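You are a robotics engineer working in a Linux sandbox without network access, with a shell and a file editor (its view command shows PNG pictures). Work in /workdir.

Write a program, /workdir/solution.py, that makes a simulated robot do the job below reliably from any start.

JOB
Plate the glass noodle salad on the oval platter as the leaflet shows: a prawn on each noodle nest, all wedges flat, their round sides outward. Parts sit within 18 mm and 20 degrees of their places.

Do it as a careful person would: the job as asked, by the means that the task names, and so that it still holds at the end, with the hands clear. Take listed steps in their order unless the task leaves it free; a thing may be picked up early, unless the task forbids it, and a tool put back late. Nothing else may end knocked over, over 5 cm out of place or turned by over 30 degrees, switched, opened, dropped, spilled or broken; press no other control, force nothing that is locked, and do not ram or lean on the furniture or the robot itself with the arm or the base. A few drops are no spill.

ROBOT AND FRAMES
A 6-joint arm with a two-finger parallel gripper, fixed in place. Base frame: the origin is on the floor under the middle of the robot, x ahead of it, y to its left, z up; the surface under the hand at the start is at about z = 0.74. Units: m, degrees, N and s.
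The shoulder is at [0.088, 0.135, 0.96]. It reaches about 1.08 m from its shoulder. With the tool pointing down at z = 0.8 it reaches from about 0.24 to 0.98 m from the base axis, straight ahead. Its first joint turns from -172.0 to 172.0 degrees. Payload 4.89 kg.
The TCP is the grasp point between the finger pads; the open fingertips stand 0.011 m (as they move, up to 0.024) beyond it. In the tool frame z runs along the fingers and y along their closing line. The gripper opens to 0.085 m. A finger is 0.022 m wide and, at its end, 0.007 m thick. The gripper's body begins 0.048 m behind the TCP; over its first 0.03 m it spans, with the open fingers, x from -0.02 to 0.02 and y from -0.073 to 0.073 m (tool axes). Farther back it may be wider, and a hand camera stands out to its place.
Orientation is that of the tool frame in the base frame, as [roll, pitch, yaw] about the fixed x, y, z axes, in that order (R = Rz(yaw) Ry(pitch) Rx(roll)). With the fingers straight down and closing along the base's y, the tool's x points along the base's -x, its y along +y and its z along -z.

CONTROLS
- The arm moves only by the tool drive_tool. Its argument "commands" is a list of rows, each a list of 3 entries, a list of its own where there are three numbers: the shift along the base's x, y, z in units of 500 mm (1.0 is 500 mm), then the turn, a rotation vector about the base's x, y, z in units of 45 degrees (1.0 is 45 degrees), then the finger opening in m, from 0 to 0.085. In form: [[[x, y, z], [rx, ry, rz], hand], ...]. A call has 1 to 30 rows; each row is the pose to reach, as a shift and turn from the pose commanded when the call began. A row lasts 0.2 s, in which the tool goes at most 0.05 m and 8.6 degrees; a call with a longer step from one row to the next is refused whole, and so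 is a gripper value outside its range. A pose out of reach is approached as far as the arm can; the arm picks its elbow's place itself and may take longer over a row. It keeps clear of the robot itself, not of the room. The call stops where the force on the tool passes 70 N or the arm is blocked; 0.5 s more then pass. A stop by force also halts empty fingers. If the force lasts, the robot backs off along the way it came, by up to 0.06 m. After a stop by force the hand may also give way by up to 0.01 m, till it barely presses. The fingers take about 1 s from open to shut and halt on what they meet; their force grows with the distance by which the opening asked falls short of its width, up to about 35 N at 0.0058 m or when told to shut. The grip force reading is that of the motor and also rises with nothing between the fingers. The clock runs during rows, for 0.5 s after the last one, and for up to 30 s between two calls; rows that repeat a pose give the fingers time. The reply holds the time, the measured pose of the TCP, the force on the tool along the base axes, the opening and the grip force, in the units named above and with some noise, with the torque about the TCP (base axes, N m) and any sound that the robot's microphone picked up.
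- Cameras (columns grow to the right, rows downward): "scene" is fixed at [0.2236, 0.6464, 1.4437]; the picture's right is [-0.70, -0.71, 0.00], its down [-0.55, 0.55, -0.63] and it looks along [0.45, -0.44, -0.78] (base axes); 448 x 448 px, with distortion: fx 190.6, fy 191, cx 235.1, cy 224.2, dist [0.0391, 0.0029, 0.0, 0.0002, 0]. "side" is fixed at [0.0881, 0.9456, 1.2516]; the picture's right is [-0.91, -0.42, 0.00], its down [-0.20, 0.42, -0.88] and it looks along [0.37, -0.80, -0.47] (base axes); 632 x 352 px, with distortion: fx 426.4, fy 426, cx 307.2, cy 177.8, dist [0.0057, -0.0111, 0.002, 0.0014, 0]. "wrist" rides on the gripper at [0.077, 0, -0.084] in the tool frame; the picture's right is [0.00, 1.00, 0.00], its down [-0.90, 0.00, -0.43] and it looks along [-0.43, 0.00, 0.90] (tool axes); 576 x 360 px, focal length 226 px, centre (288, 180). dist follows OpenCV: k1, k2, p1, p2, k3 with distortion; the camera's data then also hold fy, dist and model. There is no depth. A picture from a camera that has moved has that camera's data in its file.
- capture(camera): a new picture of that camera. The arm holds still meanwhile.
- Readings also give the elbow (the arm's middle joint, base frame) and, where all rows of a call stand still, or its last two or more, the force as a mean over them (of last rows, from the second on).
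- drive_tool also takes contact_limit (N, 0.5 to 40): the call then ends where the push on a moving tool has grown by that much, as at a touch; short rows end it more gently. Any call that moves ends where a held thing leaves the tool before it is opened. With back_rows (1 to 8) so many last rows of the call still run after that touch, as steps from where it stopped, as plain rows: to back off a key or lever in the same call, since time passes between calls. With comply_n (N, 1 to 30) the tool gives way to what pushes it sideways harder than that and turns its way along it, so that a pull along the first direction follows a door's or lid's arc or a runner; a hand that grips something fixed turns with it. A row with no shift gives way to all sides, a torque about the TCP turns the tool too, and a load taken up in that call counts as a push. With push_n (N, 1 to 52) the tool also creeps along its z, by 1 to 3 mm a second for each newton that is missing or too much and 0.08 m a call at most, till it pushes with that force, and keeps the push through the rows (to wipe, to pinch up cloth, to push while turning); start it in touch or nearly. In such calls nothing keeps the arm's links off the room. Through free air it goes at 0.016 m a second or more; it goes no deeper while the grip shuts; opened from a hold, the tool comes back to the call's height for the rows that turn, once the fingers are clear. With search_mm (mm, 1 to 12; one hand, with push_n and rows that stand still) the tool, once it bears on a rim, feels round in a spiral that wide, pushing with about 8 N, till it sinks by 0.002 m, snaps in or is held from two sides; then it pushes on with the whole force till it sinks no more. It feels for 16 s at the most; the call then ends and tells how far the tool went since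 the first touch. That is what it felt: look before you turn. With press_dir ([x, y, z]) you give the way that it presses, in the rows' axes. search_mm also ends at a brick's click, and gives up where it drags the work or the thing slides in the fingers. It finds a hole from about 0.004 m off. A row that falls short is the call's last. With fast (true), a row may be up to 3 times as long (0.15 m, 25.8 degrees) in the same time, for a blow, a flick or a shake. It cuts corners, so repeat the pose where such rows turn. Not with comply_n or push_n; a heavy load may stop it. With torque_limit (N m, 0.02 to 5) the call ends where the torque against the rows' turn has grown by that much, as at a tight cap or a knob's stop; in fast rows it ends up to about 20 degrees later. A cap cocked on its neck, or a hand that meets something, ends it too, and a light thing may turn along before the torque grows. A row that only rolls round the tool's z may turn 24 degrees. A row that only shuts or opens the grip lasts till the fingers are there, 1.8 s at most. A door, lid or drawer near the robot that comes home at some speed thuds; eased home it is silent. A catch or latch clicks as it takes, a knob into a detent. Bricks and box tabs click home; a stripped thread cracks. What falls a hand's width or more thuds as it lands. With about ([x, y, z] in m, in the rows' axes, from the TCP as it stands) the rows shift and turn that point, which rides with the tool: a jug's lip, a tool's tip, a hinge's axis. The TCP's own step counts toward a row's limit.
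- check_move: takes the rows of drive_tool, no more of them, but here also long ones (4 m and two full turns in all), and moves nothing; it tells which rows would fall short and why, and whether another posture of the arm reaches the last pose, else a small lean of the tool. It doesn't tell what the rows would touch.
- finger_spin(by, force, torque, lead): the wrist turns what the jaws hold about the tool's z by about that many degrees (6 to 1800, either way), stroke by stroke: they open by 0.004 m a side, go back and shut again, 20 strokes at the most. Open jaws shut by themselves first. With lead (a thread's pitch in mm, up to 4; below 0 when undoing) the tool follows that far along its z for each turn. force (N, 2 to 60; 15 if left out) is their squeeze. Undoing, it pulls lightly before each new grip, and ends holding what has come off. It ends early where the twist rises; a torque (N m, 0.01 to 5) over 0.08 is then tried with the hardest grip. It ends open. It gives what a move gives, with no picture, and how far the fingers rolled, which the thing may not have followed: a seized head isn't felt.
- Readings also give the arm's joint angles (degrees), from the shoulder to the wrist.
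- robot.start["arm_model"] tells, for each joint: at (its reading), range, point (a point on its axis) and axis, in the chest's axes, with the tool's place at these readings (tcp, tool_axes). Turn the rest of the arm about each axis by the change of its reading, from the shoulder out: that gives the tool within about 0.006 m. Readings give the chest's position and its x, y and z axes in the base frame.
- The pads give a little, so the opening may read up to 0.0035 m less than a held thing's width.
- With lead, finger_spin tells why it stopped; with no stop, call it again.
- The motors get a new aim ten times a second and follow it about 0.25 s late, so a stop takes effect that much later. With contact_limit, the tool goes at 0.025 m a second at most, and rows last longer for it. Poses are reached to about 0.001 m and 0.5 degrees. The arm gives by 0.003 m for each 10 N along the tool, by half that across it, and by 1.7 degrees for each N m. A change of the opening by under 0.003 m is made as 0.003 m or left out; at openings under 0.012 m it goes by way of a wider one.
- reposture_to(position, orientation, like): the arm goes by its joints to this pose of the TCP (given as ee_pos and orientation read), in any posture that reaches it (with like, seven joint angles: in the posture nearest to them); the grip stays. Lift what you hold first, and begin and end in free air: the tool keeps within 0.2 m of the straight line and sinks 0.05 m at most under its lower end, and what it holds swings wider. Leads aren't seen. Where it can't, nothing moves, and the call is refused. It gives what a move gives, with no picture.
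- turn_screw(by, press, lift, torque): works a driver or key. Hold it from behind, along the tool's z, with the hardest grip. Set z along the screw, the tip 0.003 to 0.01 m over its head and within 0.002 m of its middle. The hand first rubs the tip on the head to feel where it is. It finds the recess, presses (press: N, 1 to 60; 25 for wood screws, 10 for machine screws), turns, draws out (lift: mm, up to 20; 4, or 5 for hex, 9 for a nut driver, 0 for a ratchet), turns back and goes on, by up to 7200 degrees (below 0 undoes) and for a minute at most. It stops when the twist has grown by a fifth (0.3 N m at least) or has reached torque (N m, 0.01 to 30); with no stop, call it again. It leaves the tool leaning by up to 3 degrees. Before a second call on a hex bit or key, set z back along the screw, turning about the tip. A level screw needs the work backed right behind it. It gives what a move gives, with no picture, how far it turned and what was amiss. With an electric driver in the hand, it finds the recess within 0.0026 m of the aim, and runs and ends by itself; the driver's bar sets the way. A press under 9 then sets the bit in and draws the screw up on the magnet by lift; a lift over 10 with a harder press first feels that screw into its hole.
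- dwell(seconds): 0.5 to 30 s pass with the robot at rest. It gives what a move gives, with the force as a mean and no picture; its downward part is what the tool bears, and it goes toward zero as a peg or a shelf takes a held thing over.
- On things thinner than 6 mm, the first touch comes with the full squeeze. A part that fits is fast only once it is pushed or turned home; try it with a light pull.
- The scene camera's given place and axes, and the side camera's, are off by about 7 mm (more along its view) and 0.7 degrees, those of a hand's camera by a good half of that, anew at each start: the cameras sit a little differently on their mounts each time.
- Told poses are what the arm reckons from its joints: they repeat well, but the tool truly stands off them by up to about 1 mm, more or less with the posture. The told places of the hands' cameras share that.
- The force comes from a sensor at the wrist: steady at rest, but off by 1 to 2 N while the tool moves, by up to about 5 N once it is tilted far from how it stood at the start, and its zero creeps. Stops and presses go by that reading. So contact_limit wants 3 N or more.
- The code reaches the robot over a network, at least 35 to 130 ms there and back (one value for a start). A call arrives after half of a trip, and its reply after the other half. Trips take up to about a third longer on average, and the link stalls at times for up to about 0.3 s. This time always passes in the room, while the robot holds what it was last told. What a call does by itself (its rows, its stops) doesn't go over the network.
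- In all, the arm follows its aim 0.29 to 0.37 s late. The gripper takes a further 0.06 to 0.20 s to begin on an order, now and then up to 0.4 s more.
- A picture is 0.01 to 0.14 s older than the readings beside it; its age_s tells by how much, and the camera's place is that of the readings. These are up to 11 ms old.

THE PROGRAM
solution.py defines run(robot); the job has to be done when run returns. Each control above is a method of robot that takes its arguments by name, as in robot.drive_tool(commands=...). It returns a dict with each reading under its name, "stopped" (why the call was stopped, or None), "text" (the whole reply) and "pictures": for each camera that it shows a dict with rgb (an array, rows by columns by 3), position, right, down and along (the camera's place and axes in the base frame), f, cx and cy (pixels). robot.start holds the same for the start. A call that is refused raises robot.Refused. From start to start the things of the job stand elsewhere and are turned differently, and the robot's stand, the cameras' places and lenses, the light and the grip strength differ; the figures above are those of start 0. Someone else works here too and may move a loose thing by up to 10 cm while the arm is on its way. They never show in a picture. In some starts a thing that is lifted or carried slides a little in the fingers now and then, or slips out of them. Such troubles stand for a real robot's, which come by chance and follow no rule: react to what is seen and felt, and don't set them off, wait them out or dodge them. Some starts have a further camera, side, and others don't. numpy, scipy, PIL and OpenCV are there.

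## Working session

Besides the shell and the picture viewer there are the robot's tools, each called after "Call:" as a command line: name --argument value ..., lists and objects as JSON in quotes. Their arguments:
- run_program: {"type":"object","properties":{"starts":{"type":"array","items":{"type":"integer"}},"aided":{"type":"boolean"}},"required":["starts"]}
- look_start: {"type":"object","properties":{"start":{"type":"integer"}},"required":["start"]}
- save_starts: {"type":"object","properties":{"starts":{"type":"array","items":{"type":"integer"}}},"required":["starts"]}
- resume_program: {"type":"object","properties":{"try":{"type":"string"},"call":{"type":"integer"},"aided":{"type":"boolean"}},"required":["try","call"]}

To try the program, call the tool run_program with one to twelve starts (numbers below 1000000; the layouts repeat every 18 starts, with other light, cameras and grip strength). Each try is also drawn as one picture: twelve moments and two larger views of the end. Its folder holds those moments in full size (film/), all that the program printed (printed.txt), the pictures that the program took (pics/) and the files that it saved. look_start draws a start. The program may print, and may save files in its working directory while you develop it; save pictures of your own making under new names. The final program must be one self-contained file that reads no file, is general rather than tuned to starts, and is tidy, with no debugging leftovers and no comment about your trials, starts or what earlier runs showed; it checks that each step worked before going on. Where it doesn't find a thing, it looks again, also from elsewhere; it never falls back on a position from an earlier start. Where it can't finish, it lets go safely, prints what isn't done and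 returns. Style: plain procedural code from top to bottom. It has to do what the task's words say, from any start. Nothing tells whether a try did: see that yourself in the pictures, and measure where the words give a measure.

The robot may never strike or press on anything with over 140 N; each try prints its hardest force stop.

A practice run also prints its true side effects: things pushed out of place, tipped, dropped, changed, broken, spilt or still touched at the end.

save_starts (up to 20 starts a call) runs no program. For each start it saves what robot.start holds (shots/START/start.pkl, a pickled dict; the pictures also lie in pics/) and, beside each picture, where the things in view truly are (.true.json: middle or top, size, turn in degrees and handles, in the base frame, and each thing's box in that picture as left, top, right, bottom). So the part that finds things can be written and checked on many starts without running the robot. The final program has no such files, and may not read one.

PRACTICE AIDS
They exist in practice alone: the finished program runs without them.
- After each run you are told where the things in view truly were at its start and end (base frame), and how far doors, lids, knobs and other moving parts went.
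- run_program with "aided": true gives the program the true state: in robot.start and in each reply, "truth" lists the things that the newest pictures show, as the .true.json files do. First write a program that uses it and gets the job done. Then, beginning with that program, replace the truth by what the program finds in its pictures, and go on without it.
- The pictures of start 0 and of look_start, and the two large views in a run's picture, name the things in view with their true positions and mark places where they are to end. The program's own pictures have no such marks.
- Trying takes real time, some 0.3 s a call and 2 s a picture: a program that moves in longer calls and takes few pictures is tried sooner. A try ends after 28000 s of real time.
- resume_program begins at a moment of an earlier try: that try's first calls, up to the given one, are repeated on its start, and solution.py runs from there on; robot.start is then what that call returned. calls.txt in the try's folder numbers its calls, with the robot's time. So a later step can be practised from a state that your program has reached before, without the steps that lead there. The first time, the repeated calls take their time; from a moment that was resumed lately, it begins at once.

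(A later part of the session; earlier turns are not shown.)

```bash
cd /workdir && cat src/i_main.py
```

```text
# ---------------------------------------------------------------- moving a part

def grip_forces(world):
    """Up to three readings of the grip force; single ones may be far off."""
    yield world.state["grip_force"]
    for _ in range(2):
        world.state = world.robot.dwell(seconds=0.5)
        yield world.state["grip_force"]


def grip(world, part, width):
    """Close on a part by small steps until it is held just firmly enough; tells whether it is held.

    A lighter touch will do when it is felt twice, or on a wedge that is squeezed by a millimetre already.
    """
    enough, first, most = SQUEEZE[part.kind]
    force = 0.0
    for squeeze in np.arange(first, most, GRIP_STEP):
        if world.gap < width - squeeze + 0.0032:
            set_fingers(world, width - squeeze + 0.0036)
        set_fingers(world, width - squeeze)
        touch_will_do = force >= 0.55 * enough or part.kind in WEDGES and squeeze > 0.001
        force = np.median(list(grip_forces(world)))
        trace("grip", round(world.gap, 4), world.state["finger_gap"], [force])
        if force >= (0.55 * enough if touch_will_do else enough):
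            return True
    return force >= 0.35


def load_of(plan):
    """Points on the held part, in the tool frame."""
    return local(plan.grasp, resting(plan.part)[1])


def lifted(world, plan, pose):
    """The tool's pose raised until it and the held part are at travelling height."""
    return aloft(world, pose, np.r_[hand_points(world.gap), load_of(plan)])


def still_held(world, plan):
    """Whether the part is still between the fingers, by the grip force or, as that may be faint, by sight."""
    if any(force > 0.35 for force in grip_forces(world)):
        trace_held(world, plan, None)
        return True
    kind, views = plan.part.kind, [look(world)]
    frame = carried_along(make_pose(0 * UP, np.eye(3)), plan.grasp, tool_pose(world))
    R, spread = frame.R @ plan.part.stance, [0.0015, 0.0015, 0.001] + 3 * [0 if kind in ROUND else 2]
    seen = refine(views, outline_of(kind, R), make_pose(frame.p, R), spread)
    trace_held(world, plan, shape_fit(views, kind, seen))
    return shape_fit(views, kind, seen) > 1


def persist(motion):
    """Make a motion, and take it up again after a stop that was not a touch; tells whether it got to its end."""
    return any(motion() for _ in range(3))


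def withdraw(world, gap):
    """Open the fingers and draw them up to travelling height."""
    if world.gap < gap:
        set_fingers(world, gap)
    here = tool_pose(world)
    clear = shifted(here, 0.025 * away_from(here))
    top = aloft(world, clear, hand_points(gap))
    if not drive(world, through(world, [here, clear, top], 0.012)):
        move(world, top, 0.012)


def reach_down(world, pose, gap):
    """Bring the fingers, opened to a gap, to just above a pose; tells whether they got there."""
    set_fingers(world, gap)
    entry = shifted(pose, 0.025 * away_from(pose))
    return travel(world, aloft(world, entry, hand_points(gap))) and feel_to(world, entry) < 0.004


def pick_up(world, plan):
    """Grip a part and lift it to travelling height; tells whether it came along.

    Where the fingertips have little room under them, they feel for the surface and stay just clear of it.
    """
    part = plan.part
    if reach_down(world, plan.pick, plan.entry_gap):
        feel_to(world, shifted(plan.pick, -0.0025 * plan.snug * UP))
        if plan.snug or world.state["stopped"]:
            move(world, shifted(tool_pose(world), 0.0013 * UP))
    rise = tool_pose(world).p[2] - plan.pick.p[2]
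    trace("down", world.state["stopped"], (tool_pose(world).p - plan.pick.p) * 1e3, world.state["force"])
    if np.linalg.norm(tool_pose(world).p - plan.pick.p) > 0.005 or not grip(world, part, plan.grasp.width):
        withdraw(world, plan.entry_gap)
        return False
    plan.grasp.p = plan.grasp.p + rise * resting(part)[0].R[2]
    world.held = plan
    top = lifted(world, plan, tool_pose(world))
    if persist(lambda: move(world, top, 0.012)) and still_held(world, plan):
        world.parts = all_but(world, part)
        return True
    give_up_hold(world)
    return False


def carry(world, plan, step):
    """Take the held part over its goal, and on to a new one if the platter has moved; tells whether it got there."""
    pace = (0.015, 4.0) if plan.part.kind == "bowl" else (0.03, 7.0)
    for _ in range(3):
        over = lifted(world, plan, tool_at(plan.goal, plan.grasp))
        if not (persist(lambda: travel(world, over, load_of(plan), *pace)) and still_held(world, plan)):
            return False
        if not (on_platter(world, plan.goal) and follow_platter(world)):
            return True
        release = (release_at(world, plan.part, plan.grasp, final_goals(world, plan.part, step))
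                   or release_at(world, plan.part, plan.grasp, staging_goals(world, plan.part)))
        if release is None:
            return False
        plan.goal, plan.exit_gap = release
    return False


def put_down(world, pose, gap):
    """Lower the held part until the tool is at the pose or meets something, and let go."""
    persist(lambda: feel_to(world, pose) < 0.002 or "force" in (world.state["stopped"] or ""))
    trace("placed", (tool_pose(world).p - pose.p) * 1e3, world.state["stopped"], world.state["force"], world.state["grip_force"])
    withdraw(world, gap)
    world.held = None


def give_up_hold(world):
    """Set down right here whatever may still be between the fingers."""
    if world.held is not None:
        here = tool_pose(world)
        points = posed(here, np.r_[hand_points(world.gap), load_of(world.held)])
        floor = np.maximum(support(world, points), parts_height(world.parts, points, 0.002))
        put_down(world, shifted(here, (0.001 - (points[:, 2] - floor).min()) * UP), world.gap + 0.005)


def weight_on_tool(world):
    world.state = world.robot.dwell(seconds=0.5)
    return world.state["force"][2]


def drag(world, part):
    """Set the shut fingers lightly on a part and draw it to where there is more room; tells whether there is any."""
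    stroke = plan_drag(world, part)
    trace("drag", *(stroke and [stroke[0].p, stroke[1]] or ["none"]))
    if stroke is None:
        return False
    pose, shift = stroke
    if reach_down(world, pose, 0.0) and feel_to(world, shifted(pose, 0.008 * UP)) < 0.002:
        unloaded = weight_on_tool(world)
        for _ in range(26):
            move(world, shifted(tool_pose(world), -0.0005 * UP))
            trace("press", (tool_pose(world).p - pose.p)[2] * 1e3, weight_on_tool(world) - unloaded)
            if weight_on_tool(world) > unloaded + 1.5:
                move(world, shifted(tool_pose(world), shift), 0.003)
                trace("dragged", (tool_pose(world).p - pose.p) * 1e3, world.state["force"], unloaded)
                break
    withdraw(world, 0.0)
    inspect(world, part.p + shift / 2)
    hunt(world, part.kind, [part.p], 0.09)
    return True


def can_shift(world, part):
    return bool(choose_plan(world, part, None) or plan_drag(world, part))


def choose_plan(world, part, step):
    """A move straight to the step's place, or one that rights a tumbled part; else one to a free spot."""
    goals = final_goals(world, part, step) if is_upright(part) else staging_goals(world, part, righting=True)
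    plan = plan_move(world, part, goals)
    for roll in (0, 7, -7, 14, -14):
        plan = plan or plan_move(world, part, staging_goals(world, part), roll)
    return plan


def known(world, kind, point, radius):
    return [part for part in world.parts if part.kind == kind and apart(part.p, point) < radius]


def deliver(world, plan, step):
    """Carry the held part to its goal and set it down; tells whether it is then seen there."""
    if not carry(world, plan, step):
        give_up_hold(world)
        return False
    part, goal = plan.part, plan.goal
    put_down(world, tool_at(goal, plan.grasp), plan.exit_gap)
    world.staged = [] if on_platter(world, goal) else world.staged[-5:] + [goal.p]
    world.parts.append(make_part(part.kind, make_pose(goal.p, goal.R @ part.stance), 0.0))
    for yaw in (0, 90):
        inspect(world, goal.p, liked=turn(UP, yaw) @ tool_pose(world).R)
        if known(world, part.kind, goal.p, 0.03):
            return True
    return False


def look_back(world, part):
    """Look along the way by which a part was carried until it turns up."""
    end = at_height(tool_pose(world).p, part.p[2])
    hunt(world, part.kind, np.linspace(end, part.p, int(apart(part.p, end) / 0.1) + 2), 0.09)


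def transfer(world, part, step):
    """Look at a part from near by, and move it toward the place of the step or, with no step, aside."""
    plan = choose_plan(world, part, step)
    inspect(world, part.p, liked=plan and plan.pick.R)
    seen = known(world, part.kind, part.p, 0.015)
    if not seen:
        print(f"The {part.kind} is not where it seemed to be.")
        hunt(world, part.kind, [part.p], 0.2)
        hunt(world, part.kind, [part.p], 0.09)
        return
    part = seen[0]
    if step and (is_done(world, step) or not is_spare(world, part, step)):
        return
    plan = choose_plan(world, part, step)
    trace_plan(part, plan)
    if plan is None:
        world.failed.clear()
        if not drag(world, part):
            world.stuck.append(part)
    elif not pick_up(world, plan):
        print(f"The {part.kind} did not come up.")
        world.failed.append(plan.pick)
        inspect(world, part.p)
        hunt(world, part.kind, [part.p], 0.09)
    elif not deliver(world, plan, step):
        print(f"The {part.kind} did not get to its place.")
        world.failed.append(plan.pick)
        look_back(world, part)


# ---------------------------------------------------------------- the job

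# How far a part may be off its place, in units of 8 mm and 10 degrees: when just set, later on, and at the most.
STRICT, FAIR, LENIENT = 1.0, 1.35, 1.6
MOST_TRIES = 12


def fits(world, part, step, slack):
    """Whether a part lies as a step of the recipe asks."""
    place = place_of(world, step)
    turned = 0 if part.kind in ROUND else abs(wrap(heading(part.R[:, 0]) - heading(place.R[:, 0])))
    return (part.kind == step[0] and apart(part.p, place.p) < 0.008 * slack and abs(part.p[2] - place.p[2]) < 0.007
            and turned < 10 * slack and is_upright(part) and tilt_of(part.R) < 11 * slack)


def is_done(world, step):
    """Whether a step is seen to be done; less is asked of it once it has been tried a few times."""
    slack = world.slack if world.tries[step] < 3 else LENIENT
    return any(part.sure > 0 and fits(world, part, step, slack) for part in world.parts)


def is_due(world, step):
    """Whether a step is still to be tried; a prawn waits for its nest."""
    ready = step[0] != "prawn" or is_done(world, ("nest", *step[1:3], 0))
    return ready and world.tries[step] < MOST_TRIES and not is_done(world, step)


def is_spare(world, part, step):
    """Whether a part has no place of its own on the platter, unless that of the step."""
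    return not any(fits(world, part, other, LENIENT) for other in RECIPE if other != step)


def was_stuck(world, part):
    return any(apart(part.p, old.p) < 0.01 for old in world.stuck)


def spare_parts(world, step):
    """The parts that are free for a step, the nearest first and those that could not be gripped last."""
    spare = [part for part in world.parts if part.kind == step[0] and is_spare(world, part, step)]
    place = place_of(world, step)
    return sorted(spare, key=lambda part: apart(part.p, place.p) + was_stuck(world, part))


def search(world, step):
    """Look for a missing part: on the platter, over the whole table, at doubtful sightings, and from lower down."""
    kind = step[0]
    print(f"Looking for another {kind}.")
    hunt(world, kind, [place_of(world, step).p], 0.09, turn(UP, 90) @ tool_pose(world).R)
    if spare_parts(world, step):
        return
    hints = [part.p for part in take_stock(world, sweep(world)) if part.kind == kind]
    hunt(world, kind, hints[:4], 0.065)
    hunt(world, kind, posed(world.platter, grid([-0.1, 0.0, 0.1], [-0.04, 0.04], [0.015])), 0.09)
    spots = posed(world.table, grid(np.arange(world.near + 0.08, 0.45, 0.14), np.arange(-0.5, 0.6, 0.2), [0.015]))
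    for spot in spots[np.hypot(spots[:, 0], spots[:, 1]) < 1.05]:
        hunt(world, kind, [spot], 0.15, turn(UP, heading(spot)) @ DOWN)


def is_blocked(world, part, step):
    """Whether the step's place lacks room for the part or for the fingers round it."""
    goals = final_goals(world, part, step)
    return is_upright(part) and not any(release_at(world, part, grasp, goals) for grasp in grasps(world, part, 0)[:40])


def neighbours(world, point, part):
    """The other parts round a point that nothing lies on: the near ones first, and strays before plated ones."""
    near = [other for other in world.parts
            if other is not part and apart(other.p, point) < 0.065 and not is_covered(other, world.parts)]
    return sorted(near, key=lambda other: apart(other.p, point) - 0.04 * is_spare(world, other, None))


def next_to_move(world, part, step):
    """The part itself or what has to go first: a part that blocks its place, or a neighbour of one that is stuck."""
    if is_blocked(world, part, step):
        part = next(iter(neighbours(world, place_of(world, step).p, part)), part)
    if was_stuck(world, part) and not can_shift(world, part):
        part = next((other for other in neighbours(world, part.p, part) if can_shift(world, other)), part)
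    return part


def attempt(world, step):
    """One try at a step of the recipe."""
    world.tries[step] += 1
    trace("step", step, world.tries[step], world.state["time"])
    if any(is_blocked(world, part, step) for part in spare_parts(world, step)[:1]):
        inspect(world, place_of(world, step).p)
    if not spare_parts(world, step):
        search(world, step)
    spare = spare_parts(world, step)
    if not spare:
        world.tries[step] += MOST_TRIES // 2
    elif not is_done(world, step):
        part = next_to_move(world, spare[0], step)
        transfer(world, part, step if part is spare[0] else None)


def look_over(world):
    """Make sure of every step by new pictures; a nest under its prawn is vouched for by that prawn."""
    for part in world.parts:
        if on_platter(world, part) and not is_covered(part, world.parts):
            part.sure = 0.0
    for step in RECIPE:
        if not is_done(world, step):
            inspect(world, place_of(world, step).p, 0.075, turn(UP, heading(world.platter.p)) @ DOWN)


def plate(world):
    """Work through the recipe and look the platter over, again while something is amiss."""
    for _ in range(5):
        for step in RECIPE:
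            while is_due(world, step):
                attempt(world, step)
        world.slack = FAIR
        look_over(world)
        if not any(is_due(world, step) for step in RECIPE):
            return


def run(robot):
    world = SimpleNamespace(
        robot=robot, state=robot.start, gap=OPEN, held=None,
        shoulder=np.array(robot.start["chest position"]) + [0.06, 0, 0], leaflet=None, cloth=None, boards=[],
        parts=[], slack=STRICT, failed=[], stuck=[], staged=[], tries=dict.fromkeys(RECIPE, 0))
    trace_start(world)
    try:
        if survey(world):
            trace_world(world)
            plate(world)
            middle = world.platter.p
            travel(world, camera_over(middle * [0.8, 0.8, 1], world.table.p[2] + HIGH, heading(middle)))
            trace_end(world)
        else:
            print("The platter was not found.")
    except robot.Refused as refusal:
        print(f"The robot refused a call: {refusal}")
        give_up_hold(world)
    for step in RECIPE:
        if not is_done(world, step):
            print(f"Not done: the {step[0]} at x = {step[1]} m, y = {step[2]} m on the platter.")
```

```bash
cd /workdir && cat src/a_head.py src/b_shapes.py src/c_views.py
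```

```text
"""Plate the glass noodle salad on the oval platter as the leaflet shows it.

The hand camera is calibrated on the platter's leaf, the table is mapped, and then each part is looked at from
near by, gripped gently, set on its place and checked there. Lengths are in metres, angles in degrees.
"""
from types import SimpleNamespace

import cv2
import numpy as np
from scipy import ndimage
from scipy.interpolate import CubicSpline
from scipy.optimize import least_squares, linprog
from scipy.spatial.transform import Rotation

# The leaflet's steps in their order: kind, place on the platter (x to the right, y to the far side) and turn.
# A wedge's own y points to its round side, a prawn's own x to the gap between its head and its tail.
RECIPE = [
    ("nest", -0.058, 0.0, 0), ("nest", 0.0, 0.0, 0), ("nest", 0.058, 0.0, 0),
    ("prawn", 0.058, 0.0, 80), ("prawn", 0.0, 0.0, 40), ("prawn", -0.058, 0.0, 0),
    ("onion", -0.078, 0.056, 0), ("onion", -0.026, 0.060, 0), ("onion", 0.026, 0.060, 0), ("onion", 0.078, 0.056, 0),
    ("tomato", -0.078, -0.056, 180), ("tomato", -0.026, -0.060, 180),
    ("tomato", 0.026, -0.060, 180), ("tomato", 0.078, -0.056, 180),
    ("lime", 0.118, 0.022, -90), ("lime", 0.118, -0.022, -90),
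    ("bowl", -0.115, 0.0, 0),
]
SIZE = {
    "nest": (0.052, 0.052, 0.026), "prawn": (0.039, 0.039, 0.013), "onion": (0.046, 0.021, 0.013),
    "tomato": (0.046, 0.025, 0.013), "lime": (0.038, 0.019, 0.013), "bowl": (0.050, 0.050, 0.024),
}
WEDGES = ("onion", "tomato", "lime")
ROUND = ("nest", "bowl")
LEAF = (0.142, 0.0885)
RIM = 1.22  # the platter's outer edge, in sizes of the leaf
LEAF_HEIGHT = 0.006
RIM_HEIGHT = 0.022
LEAFLET = (0.42, 0.30)
LEAFLET_LEAN = 30
BOARD_HEIGHT = 0.010
LEVEL = np.cos(np.radians(45))  # a part whose own z rises less than this has tumbled
UP = np.array([0.0, 0.0, 1.0])
DOWN = np.diag([-1.0, 1.0, -1.0])


# ---------------------------------------------------------------- geometry

def turn(axis, angle):
    return Rotation.from_rotvec(np.multiply.outer(angle, unit(np.asarray(axis, float))), degrees=True).as_matrix()


def unit(v):
    return v / (np.linalg.norm(v, axis=-1, keepdims=True) + 1e-12)


def heading(v):
    return np.degrees(np.arctan2(v[1], v[0]))


def wrap(angle):
    return (angle + 180) % 360 - 180


def at_height(xy, z):
    xy = np.asarray(xy, float)[..., :2]
    return np.concatenate([xy, np.broadcast_to(z, xy.shape[:-1])[..., None]], -1)


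def grid(*axes):
    return np.stack(np.meshgrid(*axes, indexing="ij"), -1).reshape(-1, len(axes))


def ring(radius, z, count=36):
    t = np.linspace(0, 2 * np.pi, count + 1)
    return at_height(np.c_[radius * np.cos(t), radius * np.sin(t)], z)


def oval_size(points):
    """For points in the platter's frame, the size of the rounded oblong through them: 1 on the leaf's edge."""
    return (np.abs(points[..., :2] / LEAF) ** 2.97).sum(-1) ** (1 / 2.97)


def oval(size, count=120):
    rays = ring(1.0, 0.0, count)[:-1]
    return rays * size / oval_size(rays)[:, None]


def posed(pose, points):
    """Points given in the frame of a pose (p, R), in the base frame."""
    return np.asarray(points) @ pose.R.T + pose.p


def local(pose, points):
    return (points - pose.p) @ pose.R


def apart(a, b):
    return float(np.linalg.norm(a[:2] - b[:2]))


def tilt_of(R):
    """How far a frame's z is from the vertical, up or down."""
    return float(np.degrees(np.arccos(min(abs(R[2, 2]), 1.0))))


def angle_between(a, b):
    return float(np.degrees(Rotation.from_matrix(a @ b.T).magnitude()))


def shifted(pose, shift):
    return make_pose(pose.p + shift, pose.R)


def carried_along(pose, old, new):
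    """Where a pose ends up if it rides on a frame that goes from old to new."""
    return make_pose(posed(new, local(old, pose.p)), new.R @ old.R.T @ pose.R)


def make_pose(p, R, **more):
    return SimpleNamespace(p=np.asarray(p, float), R=np.asarray(R, float), **more)


# ---------------------------------------------------------------- shapes of the parts

NEST_PROFILE = [(0.024, -0.013), (0.026, -0.002), (0.0245, 0.005), (0.0205, 0.013)]  # radius and height


def curve(points, thickness=0.0, faces=(0.0, 0.0), weight=1.0):
    """Rows of an outline model: point, tangent, two adjoining face normals (None: outward), tube radius and weight."""
    middle, tangent = (points[1:] + points[:-1]) / 2, unit(np.diff(points, axis=0))
    normals = [np.broadcast_to(np.cross(tangent, UP) if face is None else face, middle.shape) for face in faces]
    return np.c_[middle, tangent, *normals, np.broadcast_to(thickness, len(middle)), np.full(len(middle), weight)]


def wedge_rim(kind, z, inset=0.0):
    length, width, _ = SIZE[kind]
    t = np.linspace(0, np.pi, 27)
    arc = np.c_[(length / 2 - inset) * np.cos(t), (width - inset) * np.sin(t) - width / 2]
    return at_height(np.r_[arc, np.linspace(arc[-1], arc[0], 21)[1:]], z)


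def prawn_spine():
    """Centre line of a prawn from head to tail, and its half thickness there."""
    knots = np.array([(9.5, 8.5, 6.6), (-0.8, 13.6, 6.9), (-10.8, 9.5, 6.4), (-14.8, -0.8, 5.8),
                      (-10.5, -10.8, 4.6), (0.0, -15.7, 3.6), (7.0, -14.2, 3.2), (12.7, -10.2, 3.9)]) / 1000
    along = np.r_[0, np.cumsum(np.linalg.norm(np.diff(knots[:, :2], axis=0), axis=1))]
    smooth = CubicSpline(along, knots)(np.linspace(0, along[-1], 31))
    return at_height(smooth, 0.0), smooth[:, 2]


def outline_model(kind, tumbled):
    """The edges by which a part is recognised; while it lies flat, those on its underside count for little."""
    length, width, height = SIZE[kind]
    top = height / 2
    if kind == "nest" and tumbled:
        radii, levels = np.array(NEST_PROFILE).T
        axis = np.linspace(-top * UP, top * UP, 9)
        side = np.interp((axis[1:, 2] + axis[:-1, 2]) / 2, levels, radii)
        return np.concatenate([
            curve(ring(radii[0], -top), faces=(-UP, None)), curve(ring(radii[-1], top), faces=(UP, None)),
            curve(ring(0.022, -top), faces=(-UP, -UP)), curve(ring(0.012, top), faces=(UP, UP)),
            curve(ring(length / 2, 0.0), faces=(None, None), weight=0.5),
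            curve(axis, side), curve(axis[::-1], side[::-1])])
    if kind == "nest":
        strands = [curve(ring(r, z, 24)) for r, z in ((0.008, top), (0.012, top), (0.016, top - 0.001))]
        return np.concatenate(strands + [curve(ring(0.015, 0.0), 0.0105, weight=2.0)])
    if kind == "bowl":
        rim = [curve(ring(radius, top - 0.0007)) for radius in (0.0221, 0.0255)]
        return np.concatenate(rim + [curve(ring(0.0233, 0.003), weight=0.5)])
    if kind == "prawn":
        spine, thickness = prawn_spine()
        ends = np.array([((15.5, 4.5), (9.0, 2.9)), ((9.0, 2.9), (3.5, 5.0)), ((9.8, -7.2), (15.6, -13.2))]) / 1000
        return np.concatenate([curve(spine, thickness[1:]), curve(spine[::-2], thickness[-2::-2])]
                              + [curve(at_height(np.linspace(*end, 4), 0.0), weight=2.0) for end in ends])
    inset = 0.0008 if kind == "lime" else 0.0
    minor = 1.0 if tumbled else 0.15
    edges = [curve(wedge_rim(kind, top, inset), faces=(UP, None)),
             curve(wedge_rim(kind, -top), faces=(-UP, None), weight=minor)]
    for side in (-1, 1):
        axis = np.linspace([0, -width / 2, side * top], [0, -width / 2, -side * top], 9)
        edges.append(curve(axis + [side * length / 2, 0, 0], faces=([0, -1, 0], [side, 0, 0]),
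                           weight=minor if tumbled else 0.1))
        if tumbled:
            edges.append(curve(axis, length / 2, faces=2 * [[-side, 0.12, 0]]))
    return np.concatenate(edges)


def inner_points(kind):
    """Points at which a part shows its own colour."""
    top = SIZE[kind][2] / 2
    if kind == "prawn":
        spine, thickness = prawn_spine()
        return np.concatenate([(spine + side * thickness[:, None] * unit(spine))[:-4] for side in (-0.6, 0, 0.6)])
    if kind in ROUND:
        return np.r_[ring(0.007, top - 0.004, 12), ring(0.014, top - 0.004, 20)]
    return np.r_[wedge_rim(kind, top)[::2] * [0.7, 0.7, 0.8], wedge_rim(kind, top)[::4] * [0.35, 0.35, 0.8]]


def body_points(kind):
    """Points that span a part's body."""
    length, _, height = SIZE[kind]
    top = height / 2
    if kind == "prawn":
        spine, thickness = prawn_spine()
        ways = [unit(spine), UP, -UP]
        return np.concatenate([spine + thickness[:, None] * way for way in ways])
    if kind == "nest":
        return np.concatenate([ring(radius, z) for radius, z in NEST_PROFILE])
    if kind == "bowl":
        return np.r_[ring(length / 2, top), ring(length / 2 - 0.002, -top)]
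    return np.r_[wedge_rim(kind, top), wedge_rim(kind, -top)]


def sole_points(kind):
    """Points on which a part rests when it lies flat, seen from above."""
    rim = prawn_spine()[0] * 1.1 if kind == "prawn" else ring(0.021, 0.0) if kind in ROUND else wedge_rim(kind, 0.0)
    return np.r_[rim, rim / 2]


BODY = {kind: body_points(kind) for kind in SIZE}
OUTLINE = {(kind, tumbled): outline_model(kind, tumbled) for kind in SIZE for tumbled in (False, True)}
INNER = {kind: inner_points(kind) for kind in SIZE}
SOLE = {kind: sole_points(kind) for kind in SIZE}


def outline_of(kind, R):
    return OUTLINE[kind, R[2, 2] < LEVEL]


# ---------------------------------------------------------------- pictures

def make_view(picture, mount=np.zeros(6)):
    """A picture with its camera; mount is the camera's shift and turn from where it is said to be."""
    axes = np.array([picture["right"], picture["down"], picture["along"]], float)
    return SimpleNamespace(
        picture=picture, at=np.array(picture["position"]) + mount[:3] @ axes,
        axes=Rotation.from_rotvec(mount[3:]).as_matrix() @ axes,
        focal=np.array([picture["f"], picture.get("fy", picture["f"])]),
        centre=np.array([picture["cx"], picture["cy"]]) - 0.5, dist=picture.get("dist"))


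def project(view, points):
    rays = (points - view.at) @ view.axes.T
    xy = rays[..., :2] / np.maximum(rays[..., 2:], 1e-3)
    if view.dist is not None:
        k1, k2, p1, p2, k3 = view.dist
        r2 = np.minimum((xy ** 2).sum(-1, keepdims=True), 5)
        xy = xy * (1 + r2 * (k1 + r2 * (k2 + r2 * k3)) + 2 * (xy @ [[p2], [p1]])) + r2 * [p2, p1]
    return xy * view.focal + view.centre


def sample(image, pixels):
    table = np.clip(pixels, -9, 9999).astype(np.float32).reshape(-1, pixels.shape[-2], 2)
    values = [cv2.remap(image, table[k:k + 30000], None, cv2.INTER_LINEAR) for k in range(0, len(table), 30000)]
    return np.concatenate(values).reshape(pixels.shape[:-1] + image.shape[2:])


def log_colour(rgb):
    """Brightness, redness and yellowness, as logarithms of green, red over green and green over blue."""
    red, green, blue = np.moveaxis(np.log(np.asarray(rgb, np.float32) + 4), -1, 0)
    return np.stack([green, red - green, green - blue], -1)


def hue_of(colour):
    return np.degrees(np.arctan2(colour[..., 2], colour[..., 1])), np.hypot(colour[..., 1], colour[..., 2])


def within(value, low, high, soft):
    return np.clip(np.minimum(value - low, high - value) / soft + 1, 0, 1)


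def clear_of_fingers(xy):
    """Whether rays of the hand camera (right and down over along) pass the open fingers."""
    across, down = np.abs(xy[..., 0]), xy[..., 1]
    return (down < 0.10) | ((across < 0.24) & (down < 0.58)) | ((across > 0.70) & (down < 0.36))


def develop(view, white):
    """Add to a view of the hand camera its colours, the part free of the fingers, and its edges.

    An edge is kept as a vector of twice its normal's angle, so that its two sides count alike.
    """
    rgb = view.picture["rgb"].astype(np.float32)
    view.colour = log_colour(rgb) - np.float32(white)
    rays = (np.moveaxis(np.mgrid[:rgb.shape[0], :rgb.shape[1]][::-1], 0, -1) - view.centre) / view.focal
    view.free = clear_of_fingers(rays).astype(np.float32)
    smooth, level = cv2.GaussianBlur(rgb, (0, 0), 0.6), cv2.GaussianBlur(rgb, (0, 0), 4) + 6
    channels = np.float32([[0, 1, 0], [1.8, -1.8, 0], [0, 1.3, -1.3]])
    gx, gy = (cv2.transform(cv2.Scharr(smooth, -1, *order) / 32 / level, channels) for order in ((1, 0), (0, 1)))
    energy = (gx * gx + gy * gy).sum(-1)
    direction = np.dstack([(gx * gx - gy * gy).sum(-1), 2 * (gx * gy).sum(-1)]) * view.free[..., None]
    floor = max(0.025 ** 2, 3 * float(np.median(energy)))
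    view.sharp = direction / (cv2.dilate(energy, np.ones((3, 3))) + floor)[..., None]
    view.broad = direction / (energy + floor)[..., None]
    return view


def outline_in(view, model, p, R):
    """Pixels, doubled normals and weights of a model's outline in a view, for many poses at once."""
    eye = np.einsum("nji,nj->ni", R, view.at - p)[:, None]
    sight = eye - model[:, :3]
    facing = np.maximum((sight * model[:, 6:9]).sum(-1), (sight * model[:, 9:12]).sum(-1)) >= 0
    points = model[:, :3] + model[:, 12:13] * unit(np.cross(model[:, 3:6], sight))
    axes = R.transpose(0, 2, 1)
    pixels = project(view, points @ axes + p[:, None])
    step = unit(project(view, (points + 1e-4 * model[:, 3:6]) @ axes + p[:, None]) - pixels)
    normals = np.stack([step[..., 1] ** 2 - step[..., 0] ** 2, -2 * step[..., 0] * step[..., 1]], -1)
    weights = facing * model[:, 13]
    return pixels, normals * (weights / weights.sum(-1, keepdims=True))[..., None]


def outline_score(views, model, p, R):
    total = 0.0
    for view in views:
        pixels, normals = outline_in(view, model, p, R)
        total = total + (sample(view.sharp, pixels) * normals).sum((1, 2))
    return total / len(views)


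def climb(score, spread, rounds=9, count=90):
    """The offsets from zero, of about the given spread, at which a score of many offsets is highest."""
    random = np.random.default_rng(0)
    best, cover = np.zeros(len(spread)), np.eye(len(spread))
    for _ in range(rounds):
        tries = best + random.standard_normal((count, len(spread))) @ np.linalg.cholesky(cover).T
        tries[0] = best
        good = tries[np.argsort(-score(tries * spread))[:count // 7]]
        cover = 0.3 * cover + 0.7 * (good - best).T @ (good - best) / len(good)
        best = good.mean(0)
    return best * spread


def refine(views, model, pose, spread, rounds=9):
    """Fit a pose to the edges in the views; spread bounds the search in x, y, z and the turns about them."""
    def moved(offsets):
        return pose.p + offsets[:, :3], Rotation.from_rotvec(offsets[:, 3:], degrees=True).as_matrix() @ pose.R

    p, R = moved(climb(lambda d: outline_score(views, model, *moved(d)), np.array(spread, float), rounds)[None])
    return make_pose(p[0], R[0], score=float(outline_score(views, model, p, R)[0]))


def mosaic(views, points, feature, power=6):
    """A feature of the views at points in space, mostly from the nearest view, and the distance of that view."""
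    total, weights, nearest = 0.0, 1e-9, np.inf
    for view in views:
        pixels = project(view, points)
        distance = np.where(sample(view.free, pixels) > 0.99, np.linalg.norm(points - view.at, axis=-1), np.inf)
        weight = (0.4 / distance)[..., None] ** power
        total = total + weight * feature(view, pixels).reshape(points.shape[:-1] + (-1,))
        weights, nearest = weights + weight, np.minimum(nearest, distance)
    return (total / weights).astype(np.float32), nearest


def colour_at(view, pixels):
    return sample(view.colour, pixels)


def sheet(pose, xs, ys):
    """A raster of points in the xy plane of a pose."""
    return posed(pose, at_height(grid(xs, ys), 0.0)).reshape(len(xs), len(ys), 3)


def morph(image, operation, cells):
    disc = cv2.getStructuringElement(cv2.MORPH_ELLIPSE, (cells, cells))
    return cv2.morphologyEx(image.astype(np.float32), operation, disc)
```

```bash
cd /workdir && cat src/e_parts.py
```

```text
# ---------------------------------------------------------------- finding the parts

LOW = 0.7  # a sighting less sure than this is passed over, and one surer than SURE is not doubted
SURE = 1.25
ON_NEST_BONUS = 0.3  # a prawn stands out less against the noodles
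TUMBLED_BONUS = 0.1  # and a tumbled part is only looked for where one is missed
# The outline score from which a part counts as seen.
CLEAR_FIT = {"nest": 0.17, "prawn": 0.42, "onion": 0.42, "tomato": 0.42, "lime": 0.42, "bowl": 0.35}
CLEAR_FIT_TUMBLED_NEST = 0.24
# The usual ways in which a part lies, as tilts about its x, each with its handicap; and its tilts after a fall.
USUAL_TILTS = {"nest": {0: 0.0, 180: 0.1}, "bowl": {0: 0.0}, "prawn": {0: 0.0, 180: 0.12}}
USUAL_TILTS.update(dict.fromkeys(WEDGES, {0: 0.0, 90: 0.05, -90: 0.15}))
TUMBLED_TILTS = {"nest": range(0, 181, 20), "bowl": (), "prawn": range(0, 181, 30)}
TUMBLED_TILTS.update(dict.fromkeys(WEDGES, (0, 27, 54, 81)))


def make_part(kind, pose, sure):
    """A part at a pose, with its stance: the turn that takes its own frame to one with z up as it lies."""
    R = pose.R @ turn([0, 1, 0], 180) if kind in WEDGES and pose.R[2, 2] < 0 else pose.R
    stance = np.eye(3) if R[2, 2] > 0 else turn([1, 0, 0], 180)
    if abs(R[2, 2]) < LEVEL:
        rise = 90 * round(heading(R[2]) / 90) if kind in WEDGES else heading(R[2])
        stance = turn([1, 0, 0], 90) @ turn(UP, 90 - rise)
    return make_pose(pose.p, R, kind=kind, stance=stance, sure=sure)


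def colour_match(kind, colour):
    """How well colours suit a kind of part, from 0 to 1."""
    hue, strength = hue_of(colour)
    if kind == "tomato":
        return within(hue, 15, np.maximum(39, 25 + 13 * strength), 5) * within(strength, 0.6, 9, 0.3)
    if kind == "prawn":
        return within(hue, 10, 43, 6) * within(strength, 0.2, 0.7, 0.12)
    if kind == "lime":
        return within(hue, 88, 106, 12 + 18 * (hue > 100)) * within(strength, 0.42, 9, 0.15)
    if kind == "bowl":
        return within(hue, 42, 62, 7) * within(strength, 0.7, 9, 0.25)
    if kind == "nest":
        return within(hue, 62, 82, 7) * within(strength, 0.17, 0.5, 0.1)
    return within(colour[..., 1], -0.05, 0.07, 0.06) * within(colour[..., 2], -0.03, 0.22, 0.1)


def likeness(kind, view, pixels):
    """A cheap cue for a kind of part: its colour, and for the pale ones their brightness or their strands."""
    colour = colour_at(view, pixels)
    match = colour_match(kind, colour)
    if kind == "onion":
        return np.clip(1.6 * (colour[..., 0] - colour[..., 2] + 1.5), 0, None)
    if kind == "nest":
        return 2.5 * match * np.linalg.norm(sample(view.broad, pixels), axis=-1)
    return match


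def candidates(world, views, kind, points):
    """Points of a raster of 2 mm at which a kind of part may lie."""
    cue, distance = mosaic(views, points, lambda view, pixels: likeness(kind, view, pixels), 2)
    cue = morph(cue, cv2.MORPH_TOPHAT, 33 if kind in ROUND else 19)
    cue = cv2.GaussianBlur(cue, (0, 0), 3 if kind in WEDGES else 5)
    peaks = (cue == cv2.dilate(cue, np.ones((11, 11)))) & (cue > 0.14) & (distance < 0.7)
    peaks &= (furniture(world, points, -0.01) == 0) & (local(world.table, points)[..., 0] > world.near - 0.01)
    return points[peaks][np.argsort(-cue[peaks])]


def rough_poses(views, kind, xy, heights, stance):
    """For each height, the best of all turns and of the places round xy, for a part in the given stance."""
    R = turn(UP, np.arange(0, 1 if kind in ROUND and tilt_of(stance) < 1 else 360, 10.0)) @ stance
    steps = 0.0015 * (np.arange(-16, 17) if kind == "nest" and stance[2, 2] < LEVEL else np.arange(-8, 9))
    places = grid(heights, xy[0] + steps, xy[1] + steps)[:, [1, 2, 0]]
    middle = places.mean(0)
    total = 0.0
    for view in views:
        pixels, normals = outline_in(view, outline_of(kind, stance)[::2], np.tile(middle, (len(R), 1)), R)
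        shifts = (project(view, places) - project(view, middle)).astype(np.float32)
        found = sample(view.broad, pixels.astype(np.float32)[:, None] + shifts[None, :, None])
        total = total + np.einsum("ypmc,ymc->yp", found, normals.astype(np.float32)) / len(views)
    poses = []
    for scores, spots in zip(np.split(total, len(heights), axis=1), np.split(places, len(heights))):
        which, where = np.unravel_index(np.argmax(scores), scores.shape)
        poses.append(make_pose(spots[where], R[which], score=float(scores.max())))
    return poses


def settled(world, kind, pose, margin):
    """A level pose lowered onto what is under it, aslant if that is a board's edge; margin widens the boards."""
    sole = SOLE[kind] @ pose.R.T
    plane = np.c_[np.ones(len(sole)), sole[:, :2]]
    height, *slope = linprog([1, 0, 0], -plane, -support(world, pose.p + sole, margin), bounds=(None, None)).x
    normal = unit(UP - at_height(slope, 0.0))
    tilt = turn(np.cross(UP, normal), np.degrees(np.arccos(normal[2])))
    return make_pose(at_height(pose.p, height + SIZE[kind][2] / 2 / normal[2]), tilt @ pose.R)


def ways_to_rest(world, kind, rough):
    """The different poses in which a part may come to rest from its rough poses, each with a handicap."""
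    ways = []
    for margin in (0.0, -0.003, 0.003, -0.008, 0.008):
        for pose in rough:
            way = settled(world, kind, pose, margin)
            if all(abs(way.p[2] - old.p[2]) > 0.001 or apart(way.p, old.p) > 0.004 or angle_between(way.R, old.R) > 25
                   for old, _ in ways):
                ways.append((way, 4 * abs(margin)))
    return ways


def fit_resting(world, views, kind, xy, levels, stance):
    """The best pose of a part near xy that rests on one of the levels or across two of them, or None."""
    uneven = len(levels) > 1 and tilt_of(stance) < 45
    heights = np.array(levels + [np.mean(levels)] * uneven) - (BODY[kind] @ stance[2]).min()
    rough = sorted(rough_poses(views, kind, xy, heights, stance), key=lambda pose: -pose.score)
    if rough[0].score * colour_fit(views, kind, rough[0]) < 0.85 * clear_fit(kind, stance):
        return None
    spin, stereo = 0 if kind in ROUND else 4, len(views) > 1
    poses = []
    for start, handicap in ways_to_rest(world, kind, rough) if uneven else [(pose, 0.0) for pose in rough]:
        lean = 1.5 * (tilt_of(start.R @ stance.T) > 2 and kind != "nest")
        fit = refine(views, outline_of(kind, stance), start, [0.001, 0.001, 0.0003 * stereo, lean, lean, spin], 7)
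        fit.score *= 1 - 2 * handicap - 50 * abs(fit.p[2] - start.p[2])
        fit.p[2] = start.p[2]
        poses.append(fit)
    return max(poses, key=lambda pose: pose.score)


def strandedness(view, points):
    """High for the top of a nest, with its pale strands, and low for its smooth, deep yellow underside."""
    pixels = project(view, points)
    strength = hue_of(np.median(colour_at(view, pixels), axis=0))[1]
    return np.median(np.linalg.norm(sample(view.broad, pixels), axis=-1)) + 2 * (0.42 - strength)


def colour_fit(views, kind, pose):
    """How well the colours inside a part at that pose suit its kind, from 0.25 to 1."""
    standing = is_standing(pose)
    inner = posed(pose, INNER[kind] * [1, 1, 0 if standing else np.sign(pose.R[2, 2])])
    matches = []
    for view in views:
        colour = np.median(colour_at(view, project(view, inner)), axis=0)
        match = colour_match("nest" if kind == "onion" and standing else kind, colour)
        if kind == "onion" and not standing:
            around = colour_at(view, project(view, posed(pose, BODY[kind] * [1.2, 1.4, 1])))
            match *= within(colour[0] - colour[2] - np.percentile(around[:, 0] - around[:, 2], 60), 0.12, 9, 0.12)
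        matches.append(match)
    face = 1.0
    if kind == "nest" and not standing:
        strands = np.mean([strandedness(view, inner) for view in views])
        face = within(strands, 0.22, 9, 0.1) if is_upright(pose) else within(strands, -9, 0.18, 0.1)
    return min(1.0, 0.25 + 0.5 * face * (max(matches) + np.mean(matches)))


def clear_fit(kind, R):
    return CLEAR_FIT_TUMBLED_NEST if kind == "nest" and R[2, 2] < LEVEL else CLEAR_FIT[kind]


def shape_fit(views, kind, pose):
    """How clearly the views show the outline of a part at that pose; from 1 up it is taken to be there.

    Edges that all run one way, as those of a board or a finger, count for nothing.
    """
    model = outline_of(kind, pose.R)
    shapes = []
    for view in views:
        pixels, normals = (values[0] for values in outline_in(view, model, pose.p[None], pose.R[None]))
        votes = (sample(view.sharp, pixels) * normals).sum(-1)
        crosswise = (votes.sum() - np.linalg.norm(votes @ unit(normals))) / (1 - np.linalg.norm(normals.sum(0)))
        shapes.append(min(votes.sum(), 1.15 * crosswise))
    return np.mean(shapes) / clear_fit(kind, pose.R)


def levels_round(world, point):
    """The heights of the surfaces that a part at about this point may rest on."""
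    heights = support(world, np.r_[point[None], point + ring(0.015, 0.0, 12), point + ring(0.032, 0.0, 24)])
    levels = world.table.p[2] + np.array([0.0, LEAF_HEIGHT, BOARD_HEIGHT])
    return [float(level) for level in levels if (np.abs(heights - level) < 1e-7).any()] or [float(heights[0])]


def identify(world, views, kind, point, levels):
    """The part of that kind near the point, if it lies in one of the usual ways, or None."""
    near = [view for view in views if in_sight(world, view, point)]
    distances = np.array([np.linalg.norm(view.at - point) for view in near])
    near = [near[k] for k in np.argsort(distances)[:3] if distances[k] < 1.6 * distances.min()]
    best = None
    for tilt, handicap in USUAL_TILTS[kind].items() if near else ():
        pose = fit_resting(world, near, kind, point, levels, turn([1, 0, 0], tilt))
        if pose is not None:
            part = make_part(kind, pose, shape_fit(near, kind, pose) * colour_fit(near, kind, pose) - handicap)
            part.sure += ON_NEST_BONUS * any(rides_on(part, nest) for nest in world.parts)
            best = part if best is None or part.sure > best.sure else best
        if best is not None and best.sure > SURE and kind != "prawn":
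            break
    return best if best is not None and best.sure > LOW and not is_printed(world, best) else None


def is_printed(world, pose):
    """Whether a sighting is only one of the leaflet's drawings."""
    return leaflet_height(world, pose.p, 0.004) > 0


def can_rest(world, kind, pose, others):
    """Whether a part could stay at that pose: not sunk into its support, its middle between the points that bear it."""
    body = posed(pose, BODY[kind])
    borne = body[body[:, 2] < np.maximum(support(world, body, 0.003), parts_height(others, body, 0.003)) + 0.004]
    return (len(borne) > 0 and ((borne - pose.p) @ COMPASS.T).max(0).min() > -0.003
            and (body[:, 2] - support(world, body, -0.004)).min() > -0.004)


def identify_tumbled(world, views, kind, point, others):
    """The part of that kind near the point, in any pose in which its support and the others may hold it, or None."""
    around = np.r_[point[None], point + ring(0.015, 0.0, 12)]
    floors = support(world, around)
    levels = np.arange(floors.min(), max(floors.max(), parts_height(others, around, 0.005).max()) + 0.003, 0.005)
    rough = []
    for tilt in TUMBLED_TILTS[kind]:
        for hinge in range(0, 1 if kind in ROUND or tilt % 180 == 0 else 360, 30):
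            stance = turn([1, 0, 0], tilt) @ turn(UP, hinge)
            rough += rough_poses(views, kind, point, levels - (BODY[kind] @ stance[2]).min(), stance)
    rough.sort(key=lambda pose: -pose.score * colour_fit(views, kind, pose))
    parts = []
    for start in rough[:8]:
        pose = refine(views, outline_of(kind, start.R), start, [0.001, 0.001, 0.002, 7, 7, 7], 14)
        sure = shape_fit(views, kind, pose) * colour_fit(views, kind, pose) + TUMBLED_BONUS
        if sure > LOW and can_rest(world, kind, pose, others) and not is_printed(world, pose):
            parts.append(make_part(kind, pose, sure))
    return max(parts, key=lambda part: part.sure, default=None)


def spots_for(world, views, kind, middle, radius, level):
    """The places within a radius of a point at which a kind of part may rest on that level."""
    steps = np.arange(-radius - 0.03, radius + 0.03, 0.002)
    points = sheet(make_pose(at_height(middle, level + SIZE[kind][2] - 0.003), np.eye(3)), steps, steps)
    return [spot for spot in candidates(world, views, kind, points) if apart(spot, middle) < radius + 0.01]


def surest(sightings):
    """Of sightings that exclude one another, the surest."""
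    parts = []
    for part in sorted(filter(None, sightings), key=lambda part: -part.sure):
        if not any(clashes(part, other) for other in parts):
            parts.append(part)
    return parts


def find_parts(world, views, middle, radius, expected=()):
    """The parts that the views show within a radius of a point; expected ones are looked for where they last were."""
    nest_top = world.platter.p[2] + SIZE["nest"][2]
    found = []
    for kind, on_nest in [(kind, False) for kind in SIZE] + [("prawn", True)]:
        spots = spots_for(world, views, kind, middle, radius, nest_top if on_nest else world.table.p[2] + 0.005)
        spots += [part.p for part in expected if part.kind == kind and (part.p[2] > nest_top) == on_nest
                  and all(apart(part.p, spot) > 0.008 for spot in spots)]
        for spot in spots:
            size = oval_size(local(world.platter, spot))
            if size < 1 or size > RIM and not on_nest:
                found.append(identify(world, views, kind, spot, [nest_top] if on_nest else levels_round(world, spot)))
    return surest(found)


def penetration(a, b):
    """How far two parts reach into one another."""
    ways = np.r_[COMPASS, a.R.T, -a.R.T, b.R.T, -b.R.T].T
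    return ((posed(a, BODY[a.kind]) @ ways).max(0) - (posed(b, BODY[b.kind]) @ ways).min(0)).min()


def clashes(a, b):
    """Whether two parts would fill the same space, so that only one of them can be there."""
    _, width, height = np.add(SIZE[a.kind], SIZE[b.kind]) / 2
    alike = a.kind == b.kind
    close = apart(a.p, b.p) < 0.75 * width and abs(a.p[2] - b.p[2]) < height - 0.005 + 0.01 * alike
    return close and (alike or penetration(a, b) > 0.005)


def rides_on(part, nest):
    return nest.kind == "nest" and apart(part.p, nest.p) < 0.02 and part.p[2] > nest.p[2] + 0.012


def is_covered(part, others):
    return any(apart(other.p, part.p) < 0.022 and other.p[2] > part.p[2] + 0.01 for other in others)


def is_upright(part):
    return part.R[2, 2] >= LEVEL


def is_standing(part):
    return abs(part.R[2, 2]) < LEVEL
```

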